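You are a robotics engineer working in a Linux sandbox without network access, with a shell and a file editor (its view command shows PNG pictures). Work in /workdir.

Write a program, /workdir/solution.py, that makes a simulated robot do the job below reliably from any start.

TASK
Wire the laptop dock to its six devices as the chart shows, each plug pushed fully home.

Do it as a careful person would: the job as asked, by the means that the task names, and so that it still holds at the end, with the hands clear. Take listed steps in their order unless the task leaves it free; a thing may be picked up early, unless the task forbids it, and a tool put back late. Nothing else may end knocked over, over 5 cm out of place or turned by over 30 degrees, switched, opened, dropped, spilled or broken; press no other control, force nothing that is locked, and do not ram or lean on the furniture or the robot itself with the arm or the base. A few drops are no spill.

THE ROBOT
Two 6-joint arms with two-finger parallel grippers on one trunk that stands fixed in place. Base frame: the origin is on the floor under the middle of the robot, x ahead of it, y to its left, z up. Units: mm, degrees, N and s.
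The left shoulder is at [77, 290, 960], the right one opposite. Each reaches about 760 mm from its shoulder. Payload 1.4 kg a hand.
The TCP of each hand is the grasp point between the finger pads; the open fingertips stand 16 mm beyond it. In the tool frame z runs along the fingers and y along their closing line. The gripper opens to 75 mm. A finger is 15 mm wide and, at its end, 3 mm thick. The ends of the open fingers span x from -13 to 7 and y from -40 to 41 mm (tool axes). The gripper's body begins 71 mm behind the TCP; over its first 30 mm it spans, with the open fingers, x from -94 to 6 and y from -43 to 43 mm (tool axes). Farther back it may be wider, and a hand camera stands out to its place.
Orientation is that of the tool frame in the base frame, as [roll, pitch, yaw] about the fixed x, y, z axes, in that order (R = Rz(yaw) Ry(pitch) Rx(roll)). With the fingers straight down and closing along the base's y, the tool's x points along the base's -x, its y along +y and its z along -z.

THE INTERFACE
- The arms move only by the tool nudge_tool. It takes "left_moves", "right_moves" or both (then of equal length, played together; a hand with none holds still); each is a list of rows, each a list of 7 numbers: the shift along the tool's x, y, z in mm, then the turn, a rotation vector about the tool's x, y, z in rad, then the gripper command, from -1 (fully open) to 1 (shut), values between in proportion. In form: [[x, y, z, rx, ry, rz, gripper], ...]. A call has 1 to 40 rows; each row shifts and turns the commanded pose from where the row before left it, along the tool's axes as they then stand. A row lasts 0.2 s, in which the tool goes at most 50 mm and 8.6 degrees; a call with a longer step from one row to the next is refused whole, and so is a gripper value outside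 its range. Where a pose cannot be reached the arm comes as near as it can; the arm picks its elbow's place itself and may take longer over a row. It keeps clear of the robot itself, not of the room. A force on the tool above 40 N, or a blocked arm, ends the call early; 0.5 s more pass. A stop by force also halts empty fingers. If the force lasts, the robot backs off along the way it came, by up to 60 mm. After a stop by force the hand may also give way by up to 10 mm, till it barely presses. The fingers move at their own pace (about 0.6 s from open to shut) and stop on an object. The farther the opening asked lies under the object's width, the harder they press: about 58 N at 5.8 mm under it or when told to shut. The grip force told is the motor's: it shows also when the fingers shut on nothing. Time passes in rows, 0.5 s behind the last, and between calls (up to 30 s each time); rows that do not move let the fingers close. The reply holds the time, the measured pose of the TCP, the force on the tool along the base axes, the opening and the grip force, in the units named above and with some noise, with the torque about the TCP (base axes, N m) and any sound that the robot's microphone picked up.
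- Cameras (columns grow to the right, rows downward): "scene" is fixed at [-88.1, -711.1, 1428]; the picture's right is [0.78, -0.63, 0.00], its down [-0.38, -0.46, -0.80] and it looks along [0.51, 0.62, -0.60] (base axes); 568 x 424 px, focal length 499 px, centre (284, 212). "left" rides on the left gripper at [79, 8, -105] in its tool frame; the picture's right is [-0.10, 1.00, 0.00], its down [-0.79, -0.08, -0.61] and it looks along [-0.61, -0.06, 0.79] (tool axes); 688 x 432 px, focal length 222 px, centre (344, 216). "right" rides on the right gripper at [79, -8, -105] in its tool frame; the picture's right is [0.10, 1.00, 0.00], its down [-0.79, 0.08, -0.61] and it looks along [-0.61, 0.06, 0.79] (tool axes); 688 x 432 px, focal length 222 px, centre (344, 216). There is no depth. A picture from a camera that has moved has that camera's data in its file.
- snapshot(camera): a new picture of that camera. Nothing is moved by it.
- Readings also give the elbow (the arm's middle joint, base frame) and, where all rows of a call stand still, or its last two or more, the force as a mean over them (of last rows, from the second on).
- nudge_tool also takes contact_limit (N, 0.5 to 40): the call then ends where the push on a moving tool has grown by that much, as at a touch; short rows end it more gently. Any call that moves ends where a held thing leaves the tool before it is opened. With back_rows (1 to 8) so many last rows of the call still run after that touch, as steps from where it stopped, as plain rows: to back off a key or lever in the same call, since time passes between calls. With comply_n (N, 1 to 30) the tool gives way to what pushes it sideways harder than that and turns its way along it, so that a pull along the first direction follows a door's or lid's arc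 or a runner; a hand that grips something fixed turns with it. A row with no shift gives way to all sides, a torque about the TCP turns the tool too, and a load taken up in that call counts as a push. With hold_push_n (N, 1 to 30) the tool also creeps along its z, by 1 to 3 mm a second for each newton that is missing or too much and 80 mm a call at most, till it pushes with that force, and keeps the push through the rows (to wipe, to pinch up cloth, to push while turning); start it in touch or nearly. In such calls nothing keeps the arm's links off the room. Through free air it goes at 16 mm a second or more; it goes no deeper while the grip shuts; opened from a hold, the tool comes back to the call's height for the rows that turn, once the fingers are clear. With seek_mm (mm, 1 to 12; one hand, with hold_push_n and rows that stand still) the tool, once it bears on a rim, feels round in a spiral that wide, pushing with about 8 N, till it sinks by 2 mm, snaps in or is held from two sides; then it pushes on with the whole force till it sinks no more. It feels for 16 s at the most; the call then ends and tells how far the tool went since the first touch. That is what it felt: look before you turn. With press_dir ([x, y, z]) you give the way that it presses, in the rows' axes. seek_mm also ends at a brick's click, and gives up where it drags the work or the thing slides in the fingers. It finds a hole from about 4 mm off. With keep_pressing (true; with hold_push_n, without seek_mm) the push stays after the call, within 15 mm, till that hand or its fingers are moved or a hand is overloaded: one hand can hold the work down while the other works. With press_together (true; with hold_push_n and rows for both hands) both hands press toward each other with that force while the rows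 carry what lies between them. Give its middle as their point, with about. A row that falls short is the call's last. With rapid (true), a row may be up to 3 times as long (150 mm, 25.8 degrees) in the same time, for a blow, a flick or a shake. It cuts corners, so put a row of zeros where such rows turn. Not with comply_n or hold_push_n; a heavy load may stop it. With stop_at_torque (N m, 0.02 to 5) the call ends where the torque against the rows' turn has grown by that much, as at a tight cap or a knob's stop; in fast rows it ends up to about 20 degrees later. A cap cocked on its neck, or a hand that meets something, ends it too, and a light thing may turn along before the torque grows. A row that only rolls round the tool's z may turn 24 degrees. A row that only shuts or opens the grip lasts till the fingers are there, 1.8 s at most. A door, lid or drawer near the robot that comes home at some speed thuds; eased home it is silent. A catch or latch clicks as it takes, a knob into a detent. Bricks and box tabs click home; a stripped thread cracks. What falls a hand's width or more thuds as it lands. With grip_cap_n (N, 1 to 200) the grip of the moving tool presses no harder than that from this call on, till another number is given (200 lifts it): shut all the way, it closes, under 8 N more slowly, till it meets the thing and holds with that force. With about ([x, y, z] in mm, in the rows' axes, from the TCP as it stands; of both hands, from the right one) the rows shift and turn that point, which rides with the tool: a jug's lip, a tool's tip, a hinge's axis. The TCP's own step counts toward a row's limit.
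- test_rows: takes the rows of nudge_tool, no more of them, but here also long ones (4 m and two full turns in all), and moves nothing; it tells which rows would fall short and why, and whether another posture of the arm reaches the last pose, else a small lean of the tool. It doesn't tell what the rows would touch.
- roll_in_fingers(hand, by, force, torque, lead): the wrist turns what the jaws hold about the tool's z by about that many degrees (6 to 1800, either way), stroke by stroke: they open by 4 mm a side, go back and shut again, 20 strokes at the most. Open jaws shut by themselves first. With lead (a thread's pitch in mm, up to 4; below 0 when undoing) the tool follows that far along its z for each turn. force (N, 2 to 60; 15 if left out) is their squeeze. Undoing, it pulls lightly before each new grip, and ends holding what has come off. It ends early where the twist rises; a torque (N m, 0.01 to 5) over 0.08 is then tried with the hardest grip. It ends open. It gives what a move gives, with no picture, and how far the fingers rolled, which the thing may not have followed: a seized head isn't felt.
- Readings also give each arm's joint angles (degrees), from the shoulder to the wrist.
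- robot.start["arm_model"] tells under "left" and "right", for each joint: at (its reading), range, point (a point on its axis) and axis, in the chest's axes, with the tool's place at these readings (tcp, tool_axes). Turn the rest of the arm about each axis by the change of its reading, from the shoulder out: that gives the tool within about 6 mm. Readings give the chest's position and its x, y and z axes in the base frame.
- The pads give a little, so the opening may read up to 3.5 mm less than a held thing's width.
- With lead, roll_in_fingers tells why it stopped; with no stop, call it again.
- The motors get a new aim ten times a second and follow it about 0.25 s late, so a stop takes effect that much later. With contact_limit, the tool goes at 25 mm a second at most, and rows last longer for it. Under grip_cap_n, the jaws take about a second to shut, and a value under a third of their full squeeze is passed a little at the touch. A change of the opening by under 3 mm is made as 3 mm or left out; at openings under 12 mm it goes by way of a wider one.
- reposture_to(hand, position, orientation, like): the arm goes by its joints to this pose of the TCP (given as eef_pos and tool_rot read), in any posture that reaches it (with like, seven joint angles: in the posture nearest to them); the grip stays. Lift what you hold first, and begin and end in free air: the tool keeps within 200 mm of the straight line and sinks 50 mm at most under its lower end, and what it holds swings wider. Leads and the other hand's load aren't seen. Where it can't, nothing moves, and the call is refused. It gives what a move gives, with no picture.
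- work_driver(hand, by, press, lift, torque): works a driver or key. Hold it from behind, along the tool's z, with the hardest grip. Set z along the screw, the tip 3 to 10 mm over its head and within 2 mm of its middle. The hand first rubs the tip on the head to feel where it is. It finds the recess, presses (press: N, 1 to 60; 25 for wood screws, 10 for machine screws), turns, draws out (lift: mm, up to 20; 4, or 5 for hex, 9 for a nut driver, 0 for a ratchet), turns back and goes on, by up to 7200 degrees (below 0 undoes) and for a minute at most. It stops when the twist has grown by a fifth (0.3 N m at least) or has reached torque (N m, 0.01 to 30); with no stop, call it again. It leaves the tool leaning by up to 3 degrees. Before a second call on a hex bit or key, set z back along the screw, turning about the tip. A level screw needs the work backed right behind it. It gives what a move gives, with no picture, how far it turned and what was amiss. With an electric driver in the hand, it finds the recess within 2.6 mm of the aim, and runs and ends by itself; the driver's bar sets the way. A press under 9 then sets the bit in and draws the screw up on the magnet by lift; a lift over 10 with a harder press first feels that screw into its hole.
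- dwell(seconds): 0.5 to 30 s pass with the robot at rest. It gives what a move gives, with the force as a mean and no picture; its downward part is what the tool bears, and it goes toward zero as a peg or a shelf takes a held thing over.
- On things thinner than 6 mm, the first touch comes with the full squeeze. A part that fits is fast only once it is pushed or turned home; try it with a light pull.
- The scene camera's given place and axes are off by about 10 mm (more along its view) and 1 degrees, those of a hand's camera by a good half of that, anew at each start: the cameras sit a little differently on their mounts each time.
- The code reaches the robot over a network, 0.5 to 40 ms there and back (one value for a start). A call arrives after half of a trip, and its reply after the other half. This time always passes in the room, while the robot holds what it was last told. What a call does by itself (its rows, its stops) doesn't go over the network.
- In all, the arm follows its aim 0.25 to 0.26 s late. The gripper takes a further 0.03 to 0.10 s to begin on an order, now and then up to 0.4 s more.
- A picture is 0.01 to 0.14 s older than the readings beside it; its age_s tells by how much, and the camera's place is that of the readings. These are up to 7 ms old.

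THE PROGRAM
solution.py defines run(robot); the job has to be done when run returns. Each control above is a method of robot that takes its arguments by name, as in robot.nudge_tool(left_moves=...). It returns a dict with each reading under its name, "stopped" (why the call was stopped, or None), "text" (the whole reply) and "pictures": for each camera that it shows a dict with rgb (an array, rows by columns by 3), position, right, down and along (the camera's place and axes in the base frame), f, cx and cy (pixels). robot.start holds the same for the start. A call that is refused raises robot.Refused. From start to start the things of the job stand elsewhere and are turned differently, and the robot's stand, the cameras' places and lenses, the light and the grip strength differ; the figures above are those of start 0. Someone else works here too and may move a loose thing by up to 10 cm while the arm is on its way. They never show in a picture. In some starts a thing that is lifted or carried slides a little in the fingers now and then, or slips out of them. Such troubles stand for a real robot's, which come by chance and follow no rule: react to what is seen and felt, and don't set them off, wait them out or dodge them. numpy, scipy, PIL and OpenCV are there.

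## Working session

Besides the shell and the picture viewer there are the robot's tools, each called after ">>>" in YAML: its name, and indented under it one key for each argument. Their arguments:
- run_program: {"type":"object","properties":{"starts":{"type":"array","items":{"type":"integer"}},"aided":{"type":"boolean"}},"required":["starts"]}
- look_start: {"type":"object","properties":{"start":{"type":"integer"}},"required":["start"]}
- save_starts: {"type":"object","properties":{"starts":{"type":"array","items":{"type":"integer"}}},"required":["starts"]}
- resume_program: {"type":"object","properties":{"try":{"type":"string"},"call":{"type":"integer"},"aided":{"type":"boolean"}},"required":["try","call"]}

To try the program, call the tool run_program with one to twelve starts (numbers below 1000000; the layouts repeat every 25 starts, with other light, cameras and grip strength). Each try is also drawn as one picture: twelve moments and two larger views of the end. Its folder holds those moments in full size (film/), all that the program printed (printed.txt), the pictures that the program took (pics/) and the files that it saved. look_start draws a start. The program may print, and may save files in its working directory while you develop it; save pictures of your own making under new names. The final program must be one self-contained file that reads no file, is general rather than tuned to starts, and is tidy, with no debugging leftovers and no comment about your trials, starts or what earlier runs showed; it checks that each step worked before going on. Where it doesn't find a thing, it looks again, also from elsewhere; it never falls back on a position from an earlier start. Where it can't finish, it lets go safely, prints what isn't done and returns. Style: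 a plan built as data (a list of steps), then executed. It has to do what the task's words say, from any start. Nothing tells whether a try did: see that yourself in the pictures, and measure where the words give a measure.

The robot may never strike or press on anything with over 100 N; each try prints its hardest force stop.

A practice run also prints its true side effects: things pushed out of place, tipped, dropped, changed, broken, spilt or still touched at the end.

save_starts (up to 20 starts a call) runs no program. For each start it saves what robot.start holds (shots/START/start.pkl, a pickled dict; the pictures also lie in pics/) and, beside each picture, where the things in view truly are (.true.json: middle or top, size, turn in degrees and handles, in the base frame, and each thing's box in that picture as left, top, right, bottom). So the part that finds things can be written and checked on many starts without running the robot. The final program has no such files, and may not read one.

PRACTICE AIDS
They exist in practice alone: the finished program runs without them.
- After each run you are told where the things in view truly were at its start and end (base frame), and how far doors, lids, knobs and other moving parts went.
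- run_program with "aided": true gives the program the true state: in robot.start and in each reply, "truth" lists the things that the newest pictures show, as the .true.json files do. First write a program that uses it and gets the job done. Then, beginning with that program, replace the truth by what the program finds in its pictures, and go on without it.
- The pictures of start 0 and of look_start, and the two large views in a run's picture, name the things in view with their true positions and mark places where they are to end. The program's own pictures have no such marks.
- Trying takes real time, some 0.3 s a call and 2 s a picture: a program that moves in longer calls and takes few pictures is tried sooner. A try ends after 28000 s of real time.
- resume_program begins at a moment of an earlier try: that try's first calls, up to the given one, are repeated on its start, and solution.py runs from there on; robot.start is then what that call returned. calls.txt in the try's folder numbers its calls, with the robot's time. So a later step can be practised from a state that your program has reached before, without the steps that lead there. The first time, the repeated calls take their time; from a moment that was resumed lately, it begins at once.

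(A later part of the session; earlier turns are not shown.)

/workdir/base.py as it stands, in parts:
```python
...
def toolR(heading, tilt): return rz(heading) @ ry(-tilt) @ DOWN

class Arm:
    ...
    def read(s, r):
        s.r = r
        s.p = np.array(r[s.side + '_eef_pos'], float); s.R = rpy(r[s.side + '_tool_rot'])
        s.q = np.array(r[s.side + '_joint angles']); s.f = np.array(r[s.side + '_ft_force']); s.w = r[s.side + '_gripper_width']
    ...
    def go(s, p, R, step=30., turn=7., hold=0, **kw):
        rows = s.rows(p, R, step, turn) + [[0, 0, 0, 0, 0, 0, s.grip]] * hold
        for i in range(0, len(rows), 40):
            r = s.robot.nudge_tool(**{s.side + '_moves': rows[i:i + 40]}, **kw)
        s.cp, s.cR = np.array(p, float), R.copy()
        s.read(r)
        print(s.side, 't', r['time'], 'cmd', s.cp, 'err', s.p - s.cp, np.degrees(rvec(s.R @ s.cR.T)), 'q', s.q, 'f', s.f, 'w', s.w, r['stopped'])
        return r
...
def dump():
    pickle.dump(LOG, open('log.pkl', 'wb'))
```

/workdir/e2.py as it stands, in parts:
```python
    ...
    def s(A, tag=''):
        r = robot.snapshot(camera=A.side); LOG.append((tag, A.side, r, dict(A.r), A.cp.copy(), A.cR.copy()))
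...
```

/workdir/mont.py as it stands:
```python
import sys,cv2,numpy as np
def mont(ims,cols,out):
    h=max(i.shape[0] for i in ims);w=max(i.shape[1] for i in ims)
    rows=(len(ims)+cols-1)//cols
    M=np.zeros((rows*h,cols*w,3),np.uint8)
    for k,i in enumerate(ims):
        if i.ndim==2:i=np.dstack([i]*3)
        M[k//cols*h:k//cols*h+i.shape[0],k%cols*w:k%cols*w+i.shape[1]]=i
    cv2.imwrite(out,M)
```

View /workdir/v/a.png

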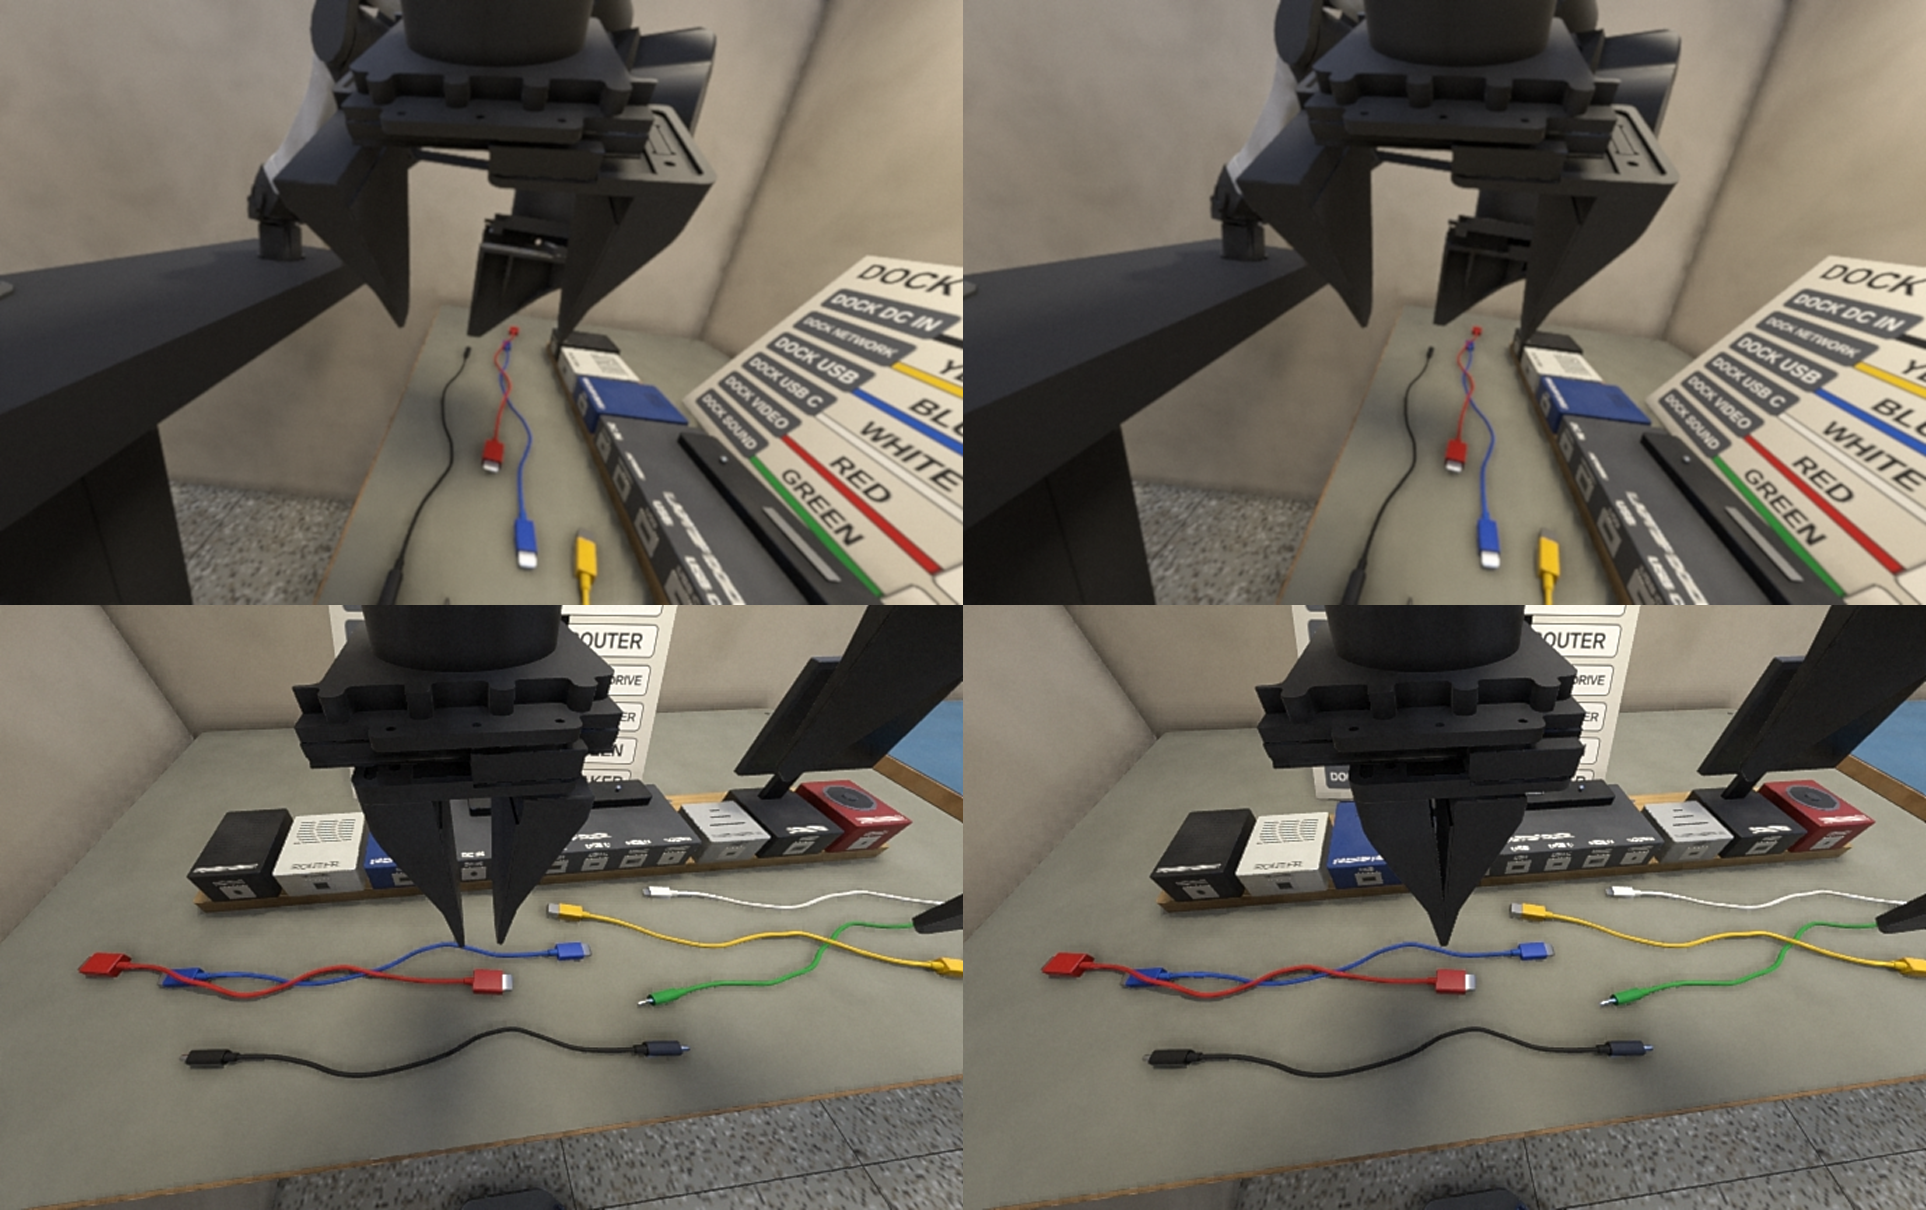

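```bash
cd /workdir; cat > dev.py <<'E'
import pickle, numpy as np, cv2, glob, json
from mont import mont
from scipy.spatial.transform import Rotation as Rot
np.set_printoptions(precision=2, suppress=True, linewidth=200)
def zoom(i,k): return cv2.resize(np.ascontiguousarray(i),None,fx=k,fy=k,interpolation=cv2.INTER_CUBIC)
def loadlog(n):
    return pickle.load(open(glob.glob(f'/workdir/runs/{n:03d}_*/log.pkl')[0],'rb'))
E
python3 -c "
from dev import *
L=loadlog(4)
p=L[-1][2]['pictures']['left']
# pixels read off the upright 1.4x view
pts={(499,394,745):(1064-963,965-605),(440,27,745):(1456-963,982-605),(464,-58,744):(1536-963,951-605),(402,264,745):(1168-963,1058-605),(367,-107,745):(1630-963,1048-605),(511,-61,746):(1527-963,911-605),(528,-175,744):(1621-963,891-605),(408,-118,745):(1625-963,997-605),(477,316,744):(1143-963,977-605)}
X=np.array(list(pts),float);u=np.array([688,432])-np.array(list(pts.values()))/1.4
K=np.array([[p['f'],0,344],[0,p['f'],216],[0,0,1]])
R0=np.array([p['right'],p['down'],p['along']]);rv=cv2.Rodrigues(R0)[0];tv=(-R0@p['position']).reshape(3,1)
ok,rv,tv=cv2.solvePnP(X,u,K,None,rv,tv,True)
R=cv2.Rodrigues(rv)[0];C=-R.T@tv.ravel();print(C-p['position'],np.degrees(Rot.from_matrix(R.T@R0).as_rotvec()))
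print((cv2.projectPoints(X,rv,tv,K,None)[0][:,0]-u).T)
def bp(x,y,z):
    uu=np.array([688,432])-np.array([x-963,y-605])/1.4
    d=R.T@np.array([(uu[0]-344)/p['f'],(uu[1]-216)/p['f'],1]);return C+d*(z-C[2])/d[2]
a,b=bp(1166,912,740),bp(1843,856,740);print(a,b,np.linalg.norm(a-b),np.degrees(np.arctan2(*(a-b)[:2])))
ey=(a-b)/np.linalg.norm(a-b);ex=np.cross(ey,[0,0,1]);o=(a+b)/2+5*ex
def rect(f,W,H):
    yy,xx=np.mgrid[0:H,0:W];P=f(xx,yy);q=(P-C)@R.T;uv=(q[...,:2]/q[...,2:]*p['f']+[343.5,215.5]).astype(np.float32)
    return cv2.remap(p['rgb'][...,::-1],uv[...,0],uv[...,1],cv2.INTER_CUBIC)
k=2.5
A=rect(lambda x,y:o+((380-x/k)[...,None]*ey)+(80-y/k)[...,None]*np.array([0,0,1]),1900,250)
B=rect(lambda x,y:o+((380-x/k)[...,None]*ey)+(160-y/k)[...,None]*ex+np.array([0,0,48]),1900,450)
for I in (A,B):
    for y in range(-350,351,50): cv2.putText(I,str(y),(int((380-y)*k),12),0,.45,(0,255,255));cv2.line(I,(int((380-y)*k),0),(int((380-y)*k),25),(0,255,255))
for z in range(0,80,10): cv2.putText(A,'-%d'%z,(0,int((80-z)*k)+4),0,.45,(0,255,255))
for z in range(0,160,20): cv2.putText(B,'-%d'%z,(0,int((160-z)*k)+4),0,.45,(0,255,255))
cv2.imwrite('v/a.png',np.vstack([A,B]));print(o,ey)
"
```

```text
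[3.04 3.82 6.65] [ 0.2   1.18 -0.82]
[[-0.65 -0.16 -1.24  0.49 -1.   -0.78  0.16  2.57  0.42]
 [ 0.34  0.3   0.6  -0.18 -0.05  0.22  0.13 -0.59 -0.6 ]]
[557.44 329.84 740.  ] [ 554.69 -487.98  740.  ] 817.8203048867103 0.19302996874890274
[561.07 -79.09 740.  ] [0. 1. 0.]
```

View /workdir/v/a.png

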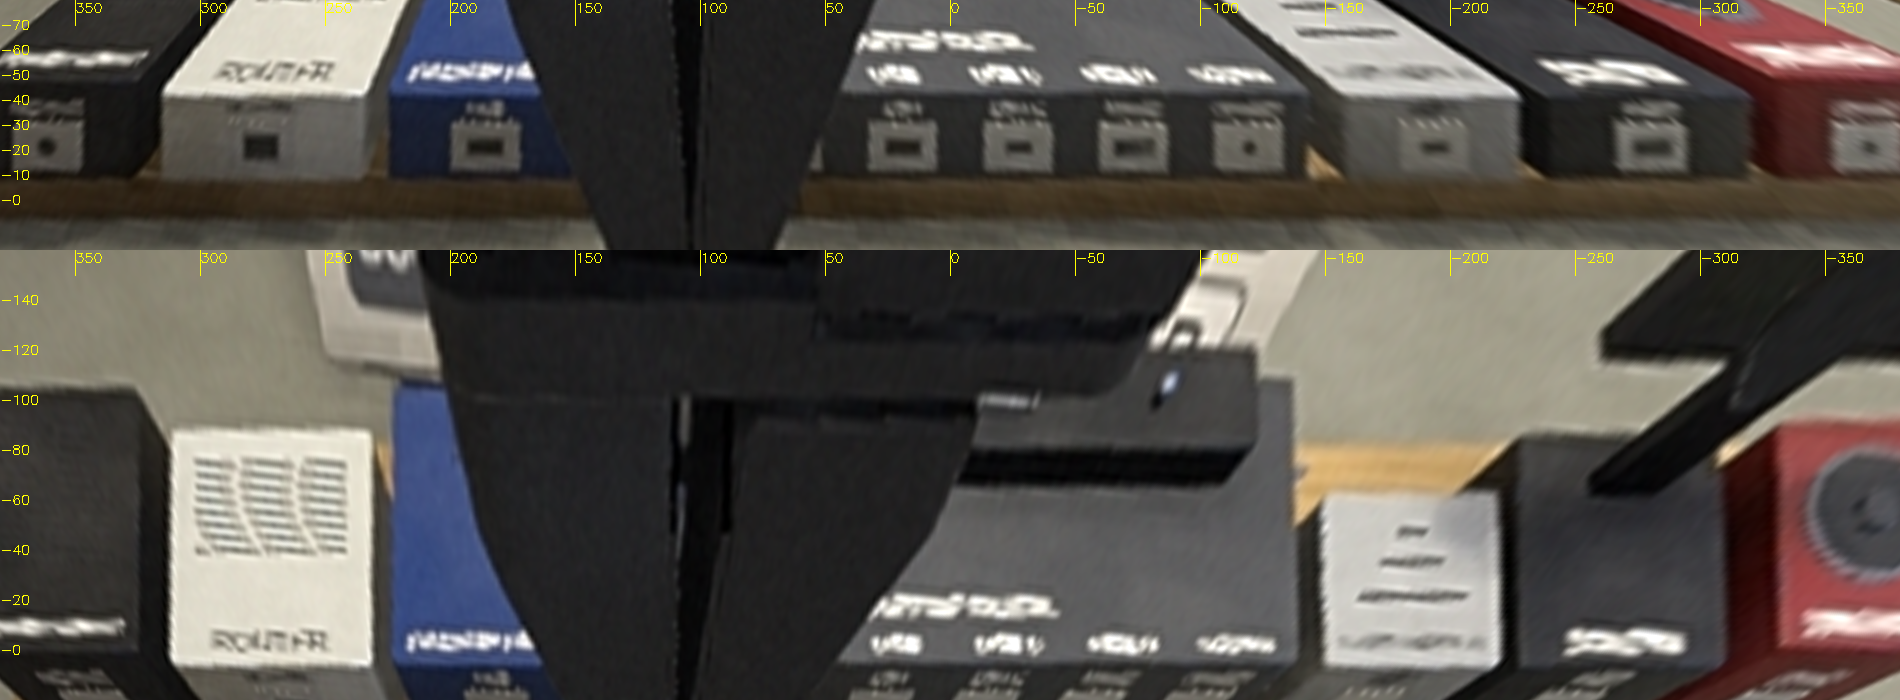

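```bash
cd /workdir; cat > kin.py <<'E'
import numpy as np
from scipy.spatial.transform import Rotation as Rot
J6=[0,1,3,4,5,6]
def rod(a,t):
    K=np.array([[0,-a[2],a[1]],[a[2],0,-a[0]],[-a[1],a[0],0]]);return np.eye(3)+np.sin(t)*K+(1-np.cos(t))*K@K
class Kin:
    def __init__(s,start,side):
        m=start['arm_model'][side];c=np.array(start['chest position']);A=np.array(start['chest axes']).T
        s.at=np.array(m['at'])[J6];s.pt=np.array(m['point'])[J6]@A.T+c;s.ax=np.array(m['axis'])[J6]@A.T;s.ax/=np.linalg.norm(s.ax,axis=1)[:,None]
        s.p0=A@m['tcp']+c;s.R0=Rot.from_matrix(A@np.array(m['tool_axes']).T).as_matrix()
    def fk(s,q):
        R=np.eye(3);t=np.zeros(3);P=[];A=[]
        for i in range(6):
            P.append(R@s.pt[i]+t);A.append(R@s.ax[i])
            Q=rod(s.ax[i],np.radians(q[i]-s.at[i]));t=t+R@(s.pt[i]-Q@s.pt[i]);R=R@Q
        p=R@s.p0+t;P=np.array(P);A=np.array(A)
        s.P,s.A=P,A
        return p,R@s.R0,np.vstack([np.cross(A,p-P).T,A.T])
    def ik(s,p,R,q):
        q=np.array(q,float)
        for i in range(12):
            pp,RR,J=s.fk(q);e=np.r_[p-pp,Rot.from_matrix(R@RR.T).as_rotvec()];d=np.degrees(np.linalg.solve(J,e));q+=d
            if abs(d).max()<1e-4:break
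        return q
E
python3 -c "
from dev import *
from kin import *
L=loadlog(4);st=L[0][2]
for tag,side,sn,r,cp,cR in L[2:26]:
    K=Kin(st,side);q=np.array(r[side+'_joint angles'])[J6];p,R,J=K.fk(q)
    Rm=Rot.from_euler('xyz',r[side+'_tool_rot'],degrees=True).as_matrix()
    qm=K.ik(np.array(r[side+'_eef_pos']),Rm,q);qc=K.ik(cp,cR,q)
    F=np.r_[np.array(r[side+'_ft_force'])/1000,r[side+'_wrist_torque']]
    pic=sn['pictures'][side];Rc=np.array([pic['right'],pic['down'],pic['along']]).T
    print(side[0],p-r[side+'_eef_pos'],qm-q,'cmd-meas',qc-qm,'tau',J.T@F,Rm.T@(pic['position']-r[side+'_eef_pos']))
print(Rm.T@Rc)
"
```

```text
l [-0.25 -0.23 -0.49] [-0.05 -0.07 -0.01 -0.03 -0.04 -0.04] cmd-meas [-0.09  0.09  0.99 -0.58 -0.27 -0.18] tau [ 0.13 -0.48 -0.59 -0.2  -0.04  0.04] [  79.34    7.16 -104.69]
l [-0.33 -0.22 -0.23] [-0.05 -0.02  0.02 -0.1  -0.06 -0.01] cmd-meas [ 0.01  0.54 -0.6  -0.24 -0.04  0.1 ] tau [ 0.22  0.52  1.25  0.83 -0.06  0.03] [  79.19    7.17 -104.79]
l [-0.02 -0.38 -0.3 ] [-0.05 -0.05  0.04 -0.02 -0.05 -0.06] cmd-meas [-0.06  0.72 -0.8  -0.05 -0.23 -0.46] tau [ 0.07  0.39  1.14  0.82 -0.03  0.13] [  78.92    7.07 -104.33]
l [0.17 0.05 0.15] [ 0.02 -0.    0.03 -0.    0.01 -0.02] cmd-meas [ 0.26 -0.89  0.4  -0.37  0.78  0.6 ] tau [-0.41 -0.36 -0.86 -0.54  0.11 -0.05] [  79.32    7.56 -104.71]
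l [-0.18 -0.24  0.22] [-0.05  0.07 -0.08  0.04 -0.05  0.02] cmd-meas [ 0.37  0.78 -0.61  0.44  0.41  0.48] tau [-0.34  0.66  1.02  0.65  0.08 -0.08] [  79.83    7.6  -104.83]
l [-0.07  0.08 -0.08] [-0.03  0.   -0.03  0.01 -0.13 -0.09] cmd-meas [ 0.18 -1.01  0.49 -0.55 -0.11 -0.11] tau [-0.09  0.28 -0.42 -0.42  0.02  0.01] [  79.35    6.8  -104.62]
l [-0.08 -0.38  0.08] [-0.05  0.01 -0.01  0.02 -0.05 -0.07] cmd-meas [-0.18  0.87 -0.48  0.18 -0.48 -0.13] tau [ 0.38  0.94  1.32  0.95 -0.12  0.08] [  79.11    7.17 -104.57]
l [ 0.26 -0.17  0.62] [-0.01  0.05  0.01  0.04 -0.04  0.01] cmd-meas [ 0.14  0.45  0.1  -0.03  0.42  0.25] tau [ 0.37 -0.48 -0.49 -0.25 -0.13  0.04] [  79.42    7.22 -104.82]
l [ 0.09  0.27 -0.48] [ 0.02 -0.09  0.05 -0.04 -0.04 -0.  ] cmd-meas [-0.06  0.85 -1.02  0.94 -0.22 -0.21] tau [ 0.33  0.79  1.08  0.93 -0.08 -0.02] [  79.14    7.15 -104.8 ]
l [ 0.29 -0.32  0.27] [-0.04 -0.05  0.15 -0.1  -0.05  0.  ] cmd-meas [-0.17 -0.87  0.2  -0.22 -0.35 -0.49] tau [-0.2  -0.4  -0.98 -0.61  0.08 -0.08] [  78.49    7.84 -104.46]
l [ 0.17 -0.5  -0.31] [-0.09 -0.08  0.04  0.01 -0.03 -0.07] cmd-meas [-0.08  0.86 -0.77  0.33  0.32  0.35] tau [ 0.21  0.57  1.08  0.59 -0.13 -0.13] [  79.71    7.44 -104.86]
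l [-0.36 -0.35 -0.48] [-0.05 -0.07  0.01 -0.05  0.03 -0.06] cmd-meas [ 0.13 -0.72 -0.52 -0.18 -0.53 -0.18] tau [-0.66  0.36  0.38  0.12  0.31 -0.06] [  79.28    6.86 -104.77]
r [ 0.16 -0.62 -0.01] [ 0.11 -0.01  0.    0.06  0.04  0.08] cmd-meas [ 0.09 -0.36  0.48 -0.65 -0.52  0.2 ] tau [-0.48 -0.48 -1.23 -0.74  0.27 -0.11] [  78.45   -8.93 -105.05]
r [ 0.1  -0.29 -0.41] [ 0.04 -0.07 -0.03  0.13  0.01  0.05] cmd-meas [-0.45  1.19 -0.45 -0.16  0.38  0.35] tau [ 0.24 -0.38 -0.29 -0.06 -0.12  0.01] [  78.38   -8.8  -104.83]
r [-0.2  -0.88 -0.16] [ 0.13  0.01 -0.07  0.1   0.01  0.03] cmd-meas [-0.25  0.64 -0.73  0.93 -0.44 -0.53] tau [ 0.1   0.35  0.77  0.4  -0.04  0.04] [  78.97   -8.78 -105.39]
r [-0.19 -0.58 -0.09] [ 0.08  0.01 -0.01 -0.03  0.01  0.05] cmd-meas [ 0.24 -0.89  0.29 -0.2   0.61  0.43] tau [-0.04  0.03 -0.41 -0.26  0.02 -0.08] [  78.39   -8.45 -104.78]
r [-0.16 -0.24 -0.03] [ 0.03  0.07 -0.13  0.12 -0.    0.04] cmd-meas [ 0.13  0.57 -0.48  0.41  0.31  0.43] tau [-0.12  0.13  0.43  0.27  0.01 -0.04] [  78.19   -8.38 -105.04]
r [-0.1  -0.4   0.14] [ 0.07  0.09 -0.13  0.1   0.07  0.01] cmd-meas [ 0.26  0.68  0.45 -0.54 -0.18 -0.2 ] tau [ 0.25 -0.65 -0.56 -0.21 -0.07  0.07] [  78.33   -8.95 -105.2 ]
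r [-0.32  0.15 -0.25] [-0.01  0.02 -0.09  0.05  0.05 -0.05] cmd-meas [ 0.09  1.   -0.98  0.58 -0.48 -0.52] tau [ 0.15  0.35  0.79  0.56 -0.04  0.05] [  79.19   -8.85 -105.35]
r [-0.1  -0.58 -0.46] [ 0.06 -0.02 -0.04 -0.02  0.04  0.01] cmd-meas [ 0.2   0.63 -0.52 -0.23  0.76  0.37] tau [-0.47 -0.17  0.36  0.37  0.16 -0.12] [  78.21   -8.53 -105.  ]
r [-0.24 -0.36  0.38] [ 0.    0.26 -0.39  0.19 -0.07 -0.04] cmd-meas [ 0.22  0.31  1.02  0.07 -0.18 -0.14] tau [-0.21 -0.51 -0.25  0.03  0.05  0.02] [  79.32   -8.86 -105.38]
r [ 0.09 -0.28 -0.07] [ 0.04 -0.02  0.03 -0.05 -0.    0.04] cmd-meas [-0.46 -0.55  0.26 -0.42 -0.74 -0.55] tau [-0.21 -0.63 -1.   -0.52  0.07 -0.03] [  79.83   -8.54 -105.77]
r [-0.44 -0.07 -0.37] [ 0.03 -0.01 -0.08  0.04  0.02  0.03] cmd-meas [-0.38  0.39 -0.74  0.86  0.35  0.38] tau [-0.12  0.03  0.58  0.44  0.05 -0.11] [  77.91   -7.85 -104.7 ]
r [-0.56 -0.3  -0.42] [ 0.05  0.08 -0.18  0.08  0.09  0.07] cmd-meas [ 0.02 -0.25 -0.29  0.09 -0.75 -0.49] tau [-0.46  0.33  0.53  0.24  0.22 -0.08] [  78.65   -9.15 -105.11]
[[ 0.1  -0.79 -0.61]
 [ 1.    0.08  0.06]
 [ 0.   -0.61  0.79]]
```

```bash
cd /workdir; cat > e3.py <<'E'
def run(robot):
    L, R = Arm(robot, 'left'), Arm(robot, 'right')
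    R.go([330, -400, 950], toolR(0, 0))
    D = []
    for A, pos in ((L, [490, 180, 830]), (R, [480, -60, 830])):
        K = Kin(robot.start, A.side)
        A.go(pos, toolR(0, 25), hold=2)
        q0 = K.ik(A.cp, A.cR, A.q[J6]); qc = q0.copy()
        def step(qs, tag, hold=0):
            nonlocal qc
            rows = []
            for q in qs:
                p, Rm, _ = K.fk(q); rows += A.rows(p, Rm); A.cp, A.cR = p, Rm
            qc = np.array(qs[-1])
            r = robot.nudge_tool(**{A.side + '_moves': rows + [[0]*6 + [-1]] * hold}); A.read(r)
            D.append((A.side, tag, qc - q0, K.ik(A.p, A.R, A.q[J6]) - q0, A.q[J6] - q0, A.f, r[A.side + '_wrist_torque'], r['time']))
        sg = np.array([1, 1, -1, 1, 1, 1.])
        for k in list(np.arange(0, 2, .2)) + list(np.arange(2, -2, -.2)) + list(np.arange(-2, 2.01, .2)):
            step([q0 + sg * k], 'ramp')
        rng = np.random.default_rng(1)
        for i in range(14):
            t = q0 + rng.uniform(-1, 1, 6)
            step([t + sg * a * (-1) ** j for j, a in enumerate(np.linspace(2.0, 0, 11))], 'dither')
        for i in range(40):
            step([q0 + rng.uniform(-1.8, 1.8, 6)], 'rand')
            if i % 8 == 0: step([qc], 'stay', 5)
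        A.go([330, 400 if A is L else -400, 950], toolR(0, 0))
    pickle.dump(D, open('log.pkl', 'wb'))
E
cat base.py kin.py e3.py > solution.py
```

```text
(no output)
```

>>> run_program:
  starts: [0]
  aided: true

```text
start 0: the program ran to its end; ended at 240 s after 225 calls; force stops 0; side effects: none; picture: runs/005_start0/film.png
truly, at the start (base frame, mm): black lead middle [385.0, 78.0, 743.0]; black plug middle [402.0, 264.0, 745.0], turned -5.0 degrees; black plug middle [367.0, -107.0, 745.0], turned 175.0 degrees; yellow lead middle [457.0, -241.0, 744.0]; yellow plug middle [511.0, -61.0, 746.0], turned -17.0 degrees; yellow plug middle [403.0, -422.0, 746.0], turned 164.0 degrees; blue lead middle [471.0, 129.0, 743.0]; blue plug middle [477.0, 316.0, 744.0], turned -2.0 degrees; blue plug middle [464.0, -58.0, 744.0], turned 178.0 degrees; white lead middle [498.0, -359.0, 743.0]; white plug middle [528.0, -175.0, 744.0], turned -9.0 degrees; white plug middle [469.0, -544.0, 744.0], turned 171.0 degrees; red lead middle [464.0, 212.0, 747.0]; red plug middle [499.0, 394.0, 745.0], turned -9.0 degrees; red plug middle [440.0, 27.0, 745.0], turned 171.0 degrees; green lead middle [436.0, -305.0, 743.0]
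truly, at the end (base frame, mm): black lead middle [385.0, 78.0, 743.0]; black plug middle [402.0, 264.0, 745.0], turned -5.0 degrees; black plug middle [367.0, -107.0, 745.0], turned 175.0 degrees; yellow lead middle [457.0, -241.0, 744.0]; yellow plug middle [511.0, -61.0, 746.0], turned -17.0 degrees; yellow plug middle [403.0, -422.0, 746.0], turned 164.0 degrees; blue lead middle [471.0, 129.0, 743.0]; blue plug middle [477.0, 316.0, 744.0], turned -2.0 degrees; blue plug middle [464.0, -58.0, 744.0], turned 178.0 degrees; white lead middle [498.0, -359.0, 743.0]; white plug middle [528.0, -175.0, 744.0], turned -9.0 degrees; white plug middle [469.0, -544.0, 744.0], turned 171.0 degrees; red lead middle [464.0, 212.0, 747.0]; red plug middle [499.0, 394.0, 745.0], turned -9.0 degrees; red plug middle [440.0, 27.0, 745.0], turned 171.0 degrees; green lead middle [436.0, -305.0, 743.0]
right t 2.3 cmd [ 330. -400.  950.] err [-4.1  2.5  1.5] [-0.1  0.7 -0.3] q [-17.4  12.4   0.   97.4  70.8  90.3 -17.1] f [-3.2  1.2 -0.6] w 75.1 None
left t 5.0 cmd [490. 180. 830.] err [ 0.7 -3.2  4.2] [-0.63 -0.1  -0.1 ] q [16.9 32.4  0.  97.7 25.6 96.5 15.5] f [-0.7  0.2  1. ] w 75.1 None
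left t 120.3 cmd [330. 400. 950.] err [-4.8 -2.2 -5.7] [-0.3  0.9  0.4] q [-17.6  12.8   0.   98.7  69.5  90.  -17.2] f [ 1.4  0.5 -0.6] w 75.1 None
right t 124.0 cmd [480. -60. 830.] err [-1.9 -1.2  2.9] [0.36 0.4  0.27] q [ 31.4  40.8   0.   83.5  34.2 102.1  29. ] f [-2.2 -2.2  0. ] w 75.1 None
right t 239.9 cmd [ 330. -400.  950.] err [-0.9  1.7 -2. ] [-0.2  0.2 -0.1] q [-17.4  12.7   0.   97.7  69.7  90.2 -17.2] f [ 0.4 -0.3 -1.4] w 75.1 None
```

```bash
cd /workdir; cat >> dev.py <<'E'
def plot(series,W=600,H=300,title='',eq=False):
    I=np.full((H,W,3),255,np.uint8);xs=np.concatenate([np.asarray(s[0],float) for s in series]);ys=np.concatenate([np.asarray(s[1],float) for s in series])
    x0,x1,y0,y1=xs.min(),xs.max()+1e-9,ys.min(),ys.max()+1e-9
    f=lambda x,y:(int(40+(x-x0)/(x1-x0)*(W-50)),int(H-20-(y-y0)/(y1-y0)*(H-40)))
    for t in np.linspace(0,1,5):
        y=y0+t*(y1-y0);cv2.line(I,f(x0,y),f(x1,y),(230,)*3);cv2.putText(I,'%.2f'%y,(0,f(x0,y)[1]),0,.35,(0,0,0));x=x0+t*(x1-x0);cv2.putText(I,'%.2f'%x,(f(x,y0)[0]-15,H-4),0,.35,(0,0,0))
    if y0<0<y1: cv2.line(I,f(x0,0),f(x1,0),(150,)*3)
    cols=[(200,0,0),(0,0,220),(0,150,0),(0,150,200),(150,0,150),(0,0,0)]
    for k,s in enumerate(series):
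        P=[f(a,b) for a,b in zip(s[0],s[1])]
        for p in P: cv2.circle(I,p,2,cols[k%6],-1)
        if len(s)<3: cv2.polylines(I,[np.array(P)],False,cols[k%6])
    cv2.putText(I,title,(50,14),0,.5,(0,0,0));return I
E
python3 -c "
from dev import *
D=loadlog(5);ims=[]
for j in range(6):
  for side in ('left','right'):
    d=[e for e in D if e[0]==side];c=np.array([e[2][j] for e in d]);m=np.array([e[3][j] for e in d]);n=np.arange(len(d))
    ims.append(plot([(n,c),(n,m)],900,240,f'{side} {j}'))
mont(ims,2,'v/a.png')
"
```

```text
(no output)
```

View /workdir/v/a.png

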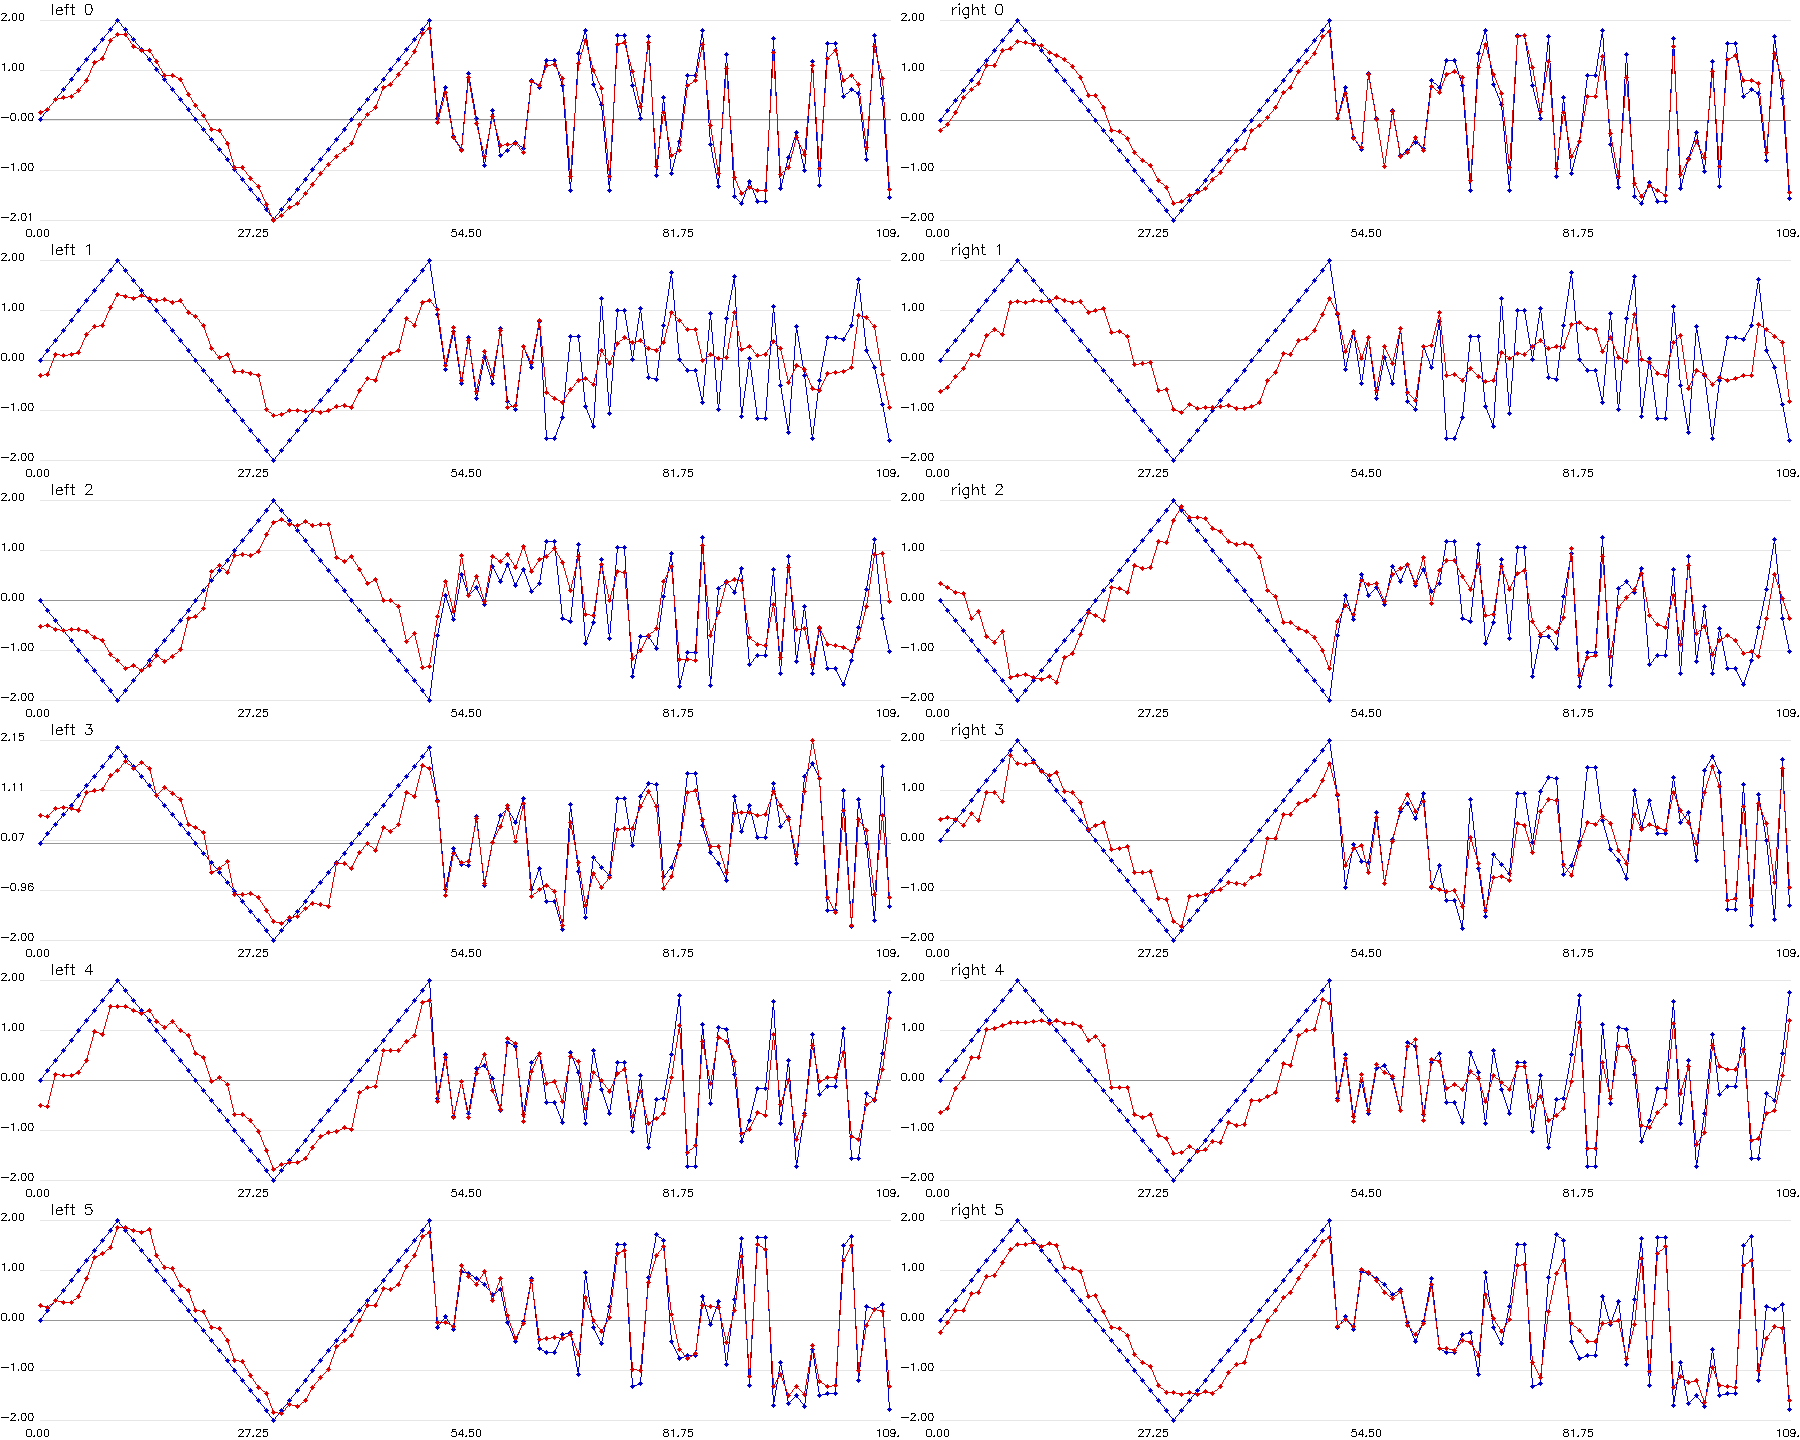

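```bash
cd /workdir; python3 -c "
from dev import *
from kin import *
D=loadlog(5);st=loadlog(4)[0][2]
for side,q in (('left',[16.9,32.4,97.7,25.6,96.5,15.5]),('right',[31.4,40.8,83.5,34.2,102.1,29.])):
    K=Kin(st,side);J=K.fk(q)[2];print(J[:3]*np.pi/180)
    e=np.array([d[3]-d[2] for d in D if d[0]==side and d[1]=='dither']);e2=np.array([d[4]-d[2] for d in D if d[0]==side and d[1]=='dither'])
    print(e.mean(0),e.std(0),e2.std(0));x=np.radians(e)@J[:3].T;print(x.T,x.std(0))
"
cat > board.py <<'E'
import numpy as np, cv2
from scipy.spatial.transform import Rotation as Rot
# board frame: x into the devices, y left, z up; origin on the table under the middle of the dock's front
P0=dict(base_l=409,base_r=-409,base_x=-1.,base_h=15,base_d=130,
 y0=365,w0=60,d0=105,h0=48, y1=279,w1=80,d1=90,h1=47, y2=190,w2=78,d2=110,h2=47, y3=0,w3=276,d3=110,h3=47,
 y4=-189,w4=70,d4=65,h4=47, y5=-276,w5=80,d5=85,h5=47, y6=-363,w6=72,d6=90,h6=47,
 pitch=46,zs=26.5,bw=27,bz0=16.5,bz1=36.5,bx=-.3,
 hw0=6.5,hh0=6.5,hw1=13,hh1=10,hw2=14,hh2=6,hw3=10,hh3=4,hw4=16,hh4=6,hw5=4.5,hh5=4.5)
for i in range(7): P0['s%d'%i]=0.
def edges(P):
    E=[]  # name, a, b, visibility normals
    def add(n,a,b,N): E.append((n,np.array(a,float),np.array(b,float),np.array(N,float)))
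    F,U=[-1,0,0],[0,0,1]
    add('base_bot',[P['base_x'],P['base_l'],0],[P['base_x'],P['base_r'],0],F)
    add('base_l',[P['base_x'],P['base_l'],0],[P['base_x'],P['base_l'],P['base_h']],F)
    add('base_r',[P['base_x'],P['base_r'],0],[P['base_x'],P['base_r'],P['base_h']],F)
    add('base_lt',[P['base_x'],P['base_l'],P['base_h']],[30,P['base_l'],P['base_h']],U)
    add('base_rt',[P['base_x'],P['base_r'],P['base_h']],[30,P['base_r'],P['base_h']],U)
    for i in range(7):
        y,w,d,h=[P[k+str(i)] for k in 'ywdh'];l,r=y+w/2,y-w/2;b=P['base_h']
        add('bot%d'%i,[P['base_x'],l-2,b],[P['base_x'],r+2,b],F)
        add('top%d'%i,[0,l-2,h],[0,r+2,h],F)
        add('lv%d'%i,[0,l,b+2],[0,l,h-2],F);add('rv%d'%i,[0,r,b+2],[0,r,h-2],F)
        add('lt%d'%i,[3,l,h],[d-3,l,h],U);add('rt%d'%i,[3,r,h],[d-3,r,h],U);add('back%d'%i,[d,l-2,h],[d,r+2,h],U)
    S=[(P['y%d'%i]+P['s%d'%i],k) for k,i in enumerate((0,1,2,4,5,6))]+[((2.5-k)*P['pitch']+P['s3'],k) for k in range(6)]
    for n,(y,k) in enumerate(S):
        x=P['bx'];w=P['bw']/2;z0,z1=P['bz0'],P['bz1'];z=P['zs']
        if n!=1:
            add('bez_l%d'%n,[x,y+w,z0+1],[x,y+w,z1-1],F);add('bez_r%d'%n,[x,y-w,z0+1],[x,y-w,z1-1],F)
            add('bez_b%d'%n,[x,y+w-1,z0],[x,y-w+1,z0],F);add('bez_t%d'%n,[x,y+w-1,z1],[x,y-w+1,z1],F)
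        a,b=P['hw%d'%k]/2,P['hh%d'%k]/2
        if k in (0,5):
            for t in np.arange(6)*np.pi/3:
                c=np.array([x,y+a*np.cos(t),z+a*np.sin(t)]);u=np.array([0,-np.sin(t),np.cos(t)])*.3;add('hole%d'%n,c-u,c+u,F)
        else:
            add('hole_l%d'%n,[x,y+a,z-b+1],[x,y+a,z+b-1],F);add('hole_r%d'%n,[x,y-a,z-b+1],[x,y-a,z+b-1],F)
            add('hole_b%d'%n,[x,y+a-1,z-b],[x,y-a+1,z-b],F);add('hole_t%d'%n,[x,y+a-1,z+b],[x,y-a+1,z+b],F)
    return E
def proj(X,R,C,f,k1=0):
    q=(X-C)@R;u=q[...,:2]/np.maximum(q[...,2:],1);return u*(1+k1*(u**2).sum(-1,keepdims=True))*f+[343.5,215.5]
def draw(rgb,P,R,C,f,k=2):
    I=cv2.resize(np.ascontiguousarray(rgb[...,::-1]),None,fx=k,fy=k,interpolation=cv2.INTER_CUBIC)
    for n,a,b,N in edges(P):
        X=a+(b-a)*np.linspace(0,1,max(2,int(np.linalg.norm(b-a)/2)))[:,None];X=X[((X-C)@R)[:,2]>20]
        for u in (proj(X,R,C,f)+.5)*k-.5:
            if 0<=u[0]<I.shape[1]-1 and 0<=u[1]<I.shape[0]-1: I[int(u[1]+.5),int(u[0]+.5)]=(0,255,255)
    return I[::-1,::-1]
def cam(p): return Rot.from_matrix(np.array([p['right'],p['down'],p['along']]).T).as_matrix(),np.array(p['position'])
E
python3 -c "
from dev import *
from board import *
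L=loadlog(4);ims=[]
for i in (2,5,7,11,15,21):
    p=L[i][2]['pictures'][L[i][1]];R,C=cam(p);ims.append(draw(p['rgb'],P0,R,C-[557,-83,740],p['f'],1.4)[150:500])
mont(ims,2,'v/a.png')
"
```

```text
[[-2.16 -2.1  -5.82 -3.95  0.8  -0.  ]
 [-7.51  0.64  1.77  1.2   2.8  -0.77]
 [-0.   -7.47 -5.   -1.05  0.11  0.01]]
[-0.01  0.05  0.29 -0.1  -0.03  0.05] [0.1  0.08 0.15 0.15 0.11 0.13] [0.1  0.09 0.15 0.15 0.1  0.13]
[[-2.24 -1.02 -0.65 -2.58 -0.04 -1.3  -0.93 -1.35 -1.76 -1.37 -0.56 -2.2  -1.98 -1.27]
 [ 1.1   1.04  0.27  0.84  0.42  0.96 -0.77  0.8  -1.2  -0.41  0.5   0.98  0.31  0.02]
 [-2.72 -1.75 -1.26 -2.53  0.36 -2.05 -1.05 -2.21 -1.4  -0.28 -1.93 -2.18 -2.53 -2.14]] [0.69 0.69 0.86]
[[-4.16 -1.89 -4.87 -3.55  1.44 -0.  ]
 [ 7.3  -1.16 -2.97 -2.17 -2.54  0.77]
 [ 0.   -8.05 -5.04 -0.92  0.23  0.01]]
[-0.03  0.19  0.06  0.01 -0.01 -0.02] [0.06 0.17 0.18 0.22 0.1  0.08] [0.06 0.14 0.13 0.2  0.1  0.09]
[[-1.57 -0.77 -0.2  -1.54 -0.25 -0.2  -0.81  0.42 -1.37 -0.96 -1.22 -0.56  0.88  0.22]
 [-0.68 -1.45 -0.09 -0.97 -0.44 -0.56 -0.27 -0.17 -1.07 -0.73 -0.17 -0.41 -0.98 -0.33]
 [-1.62 -2.17 -0.42 -3.71 -0.91 -1.61 -2.03 -2.34 -1.23 -1.74 -1.77 -0.98 -2.33 -2.37]] [0.72 0.39 0.78]
```

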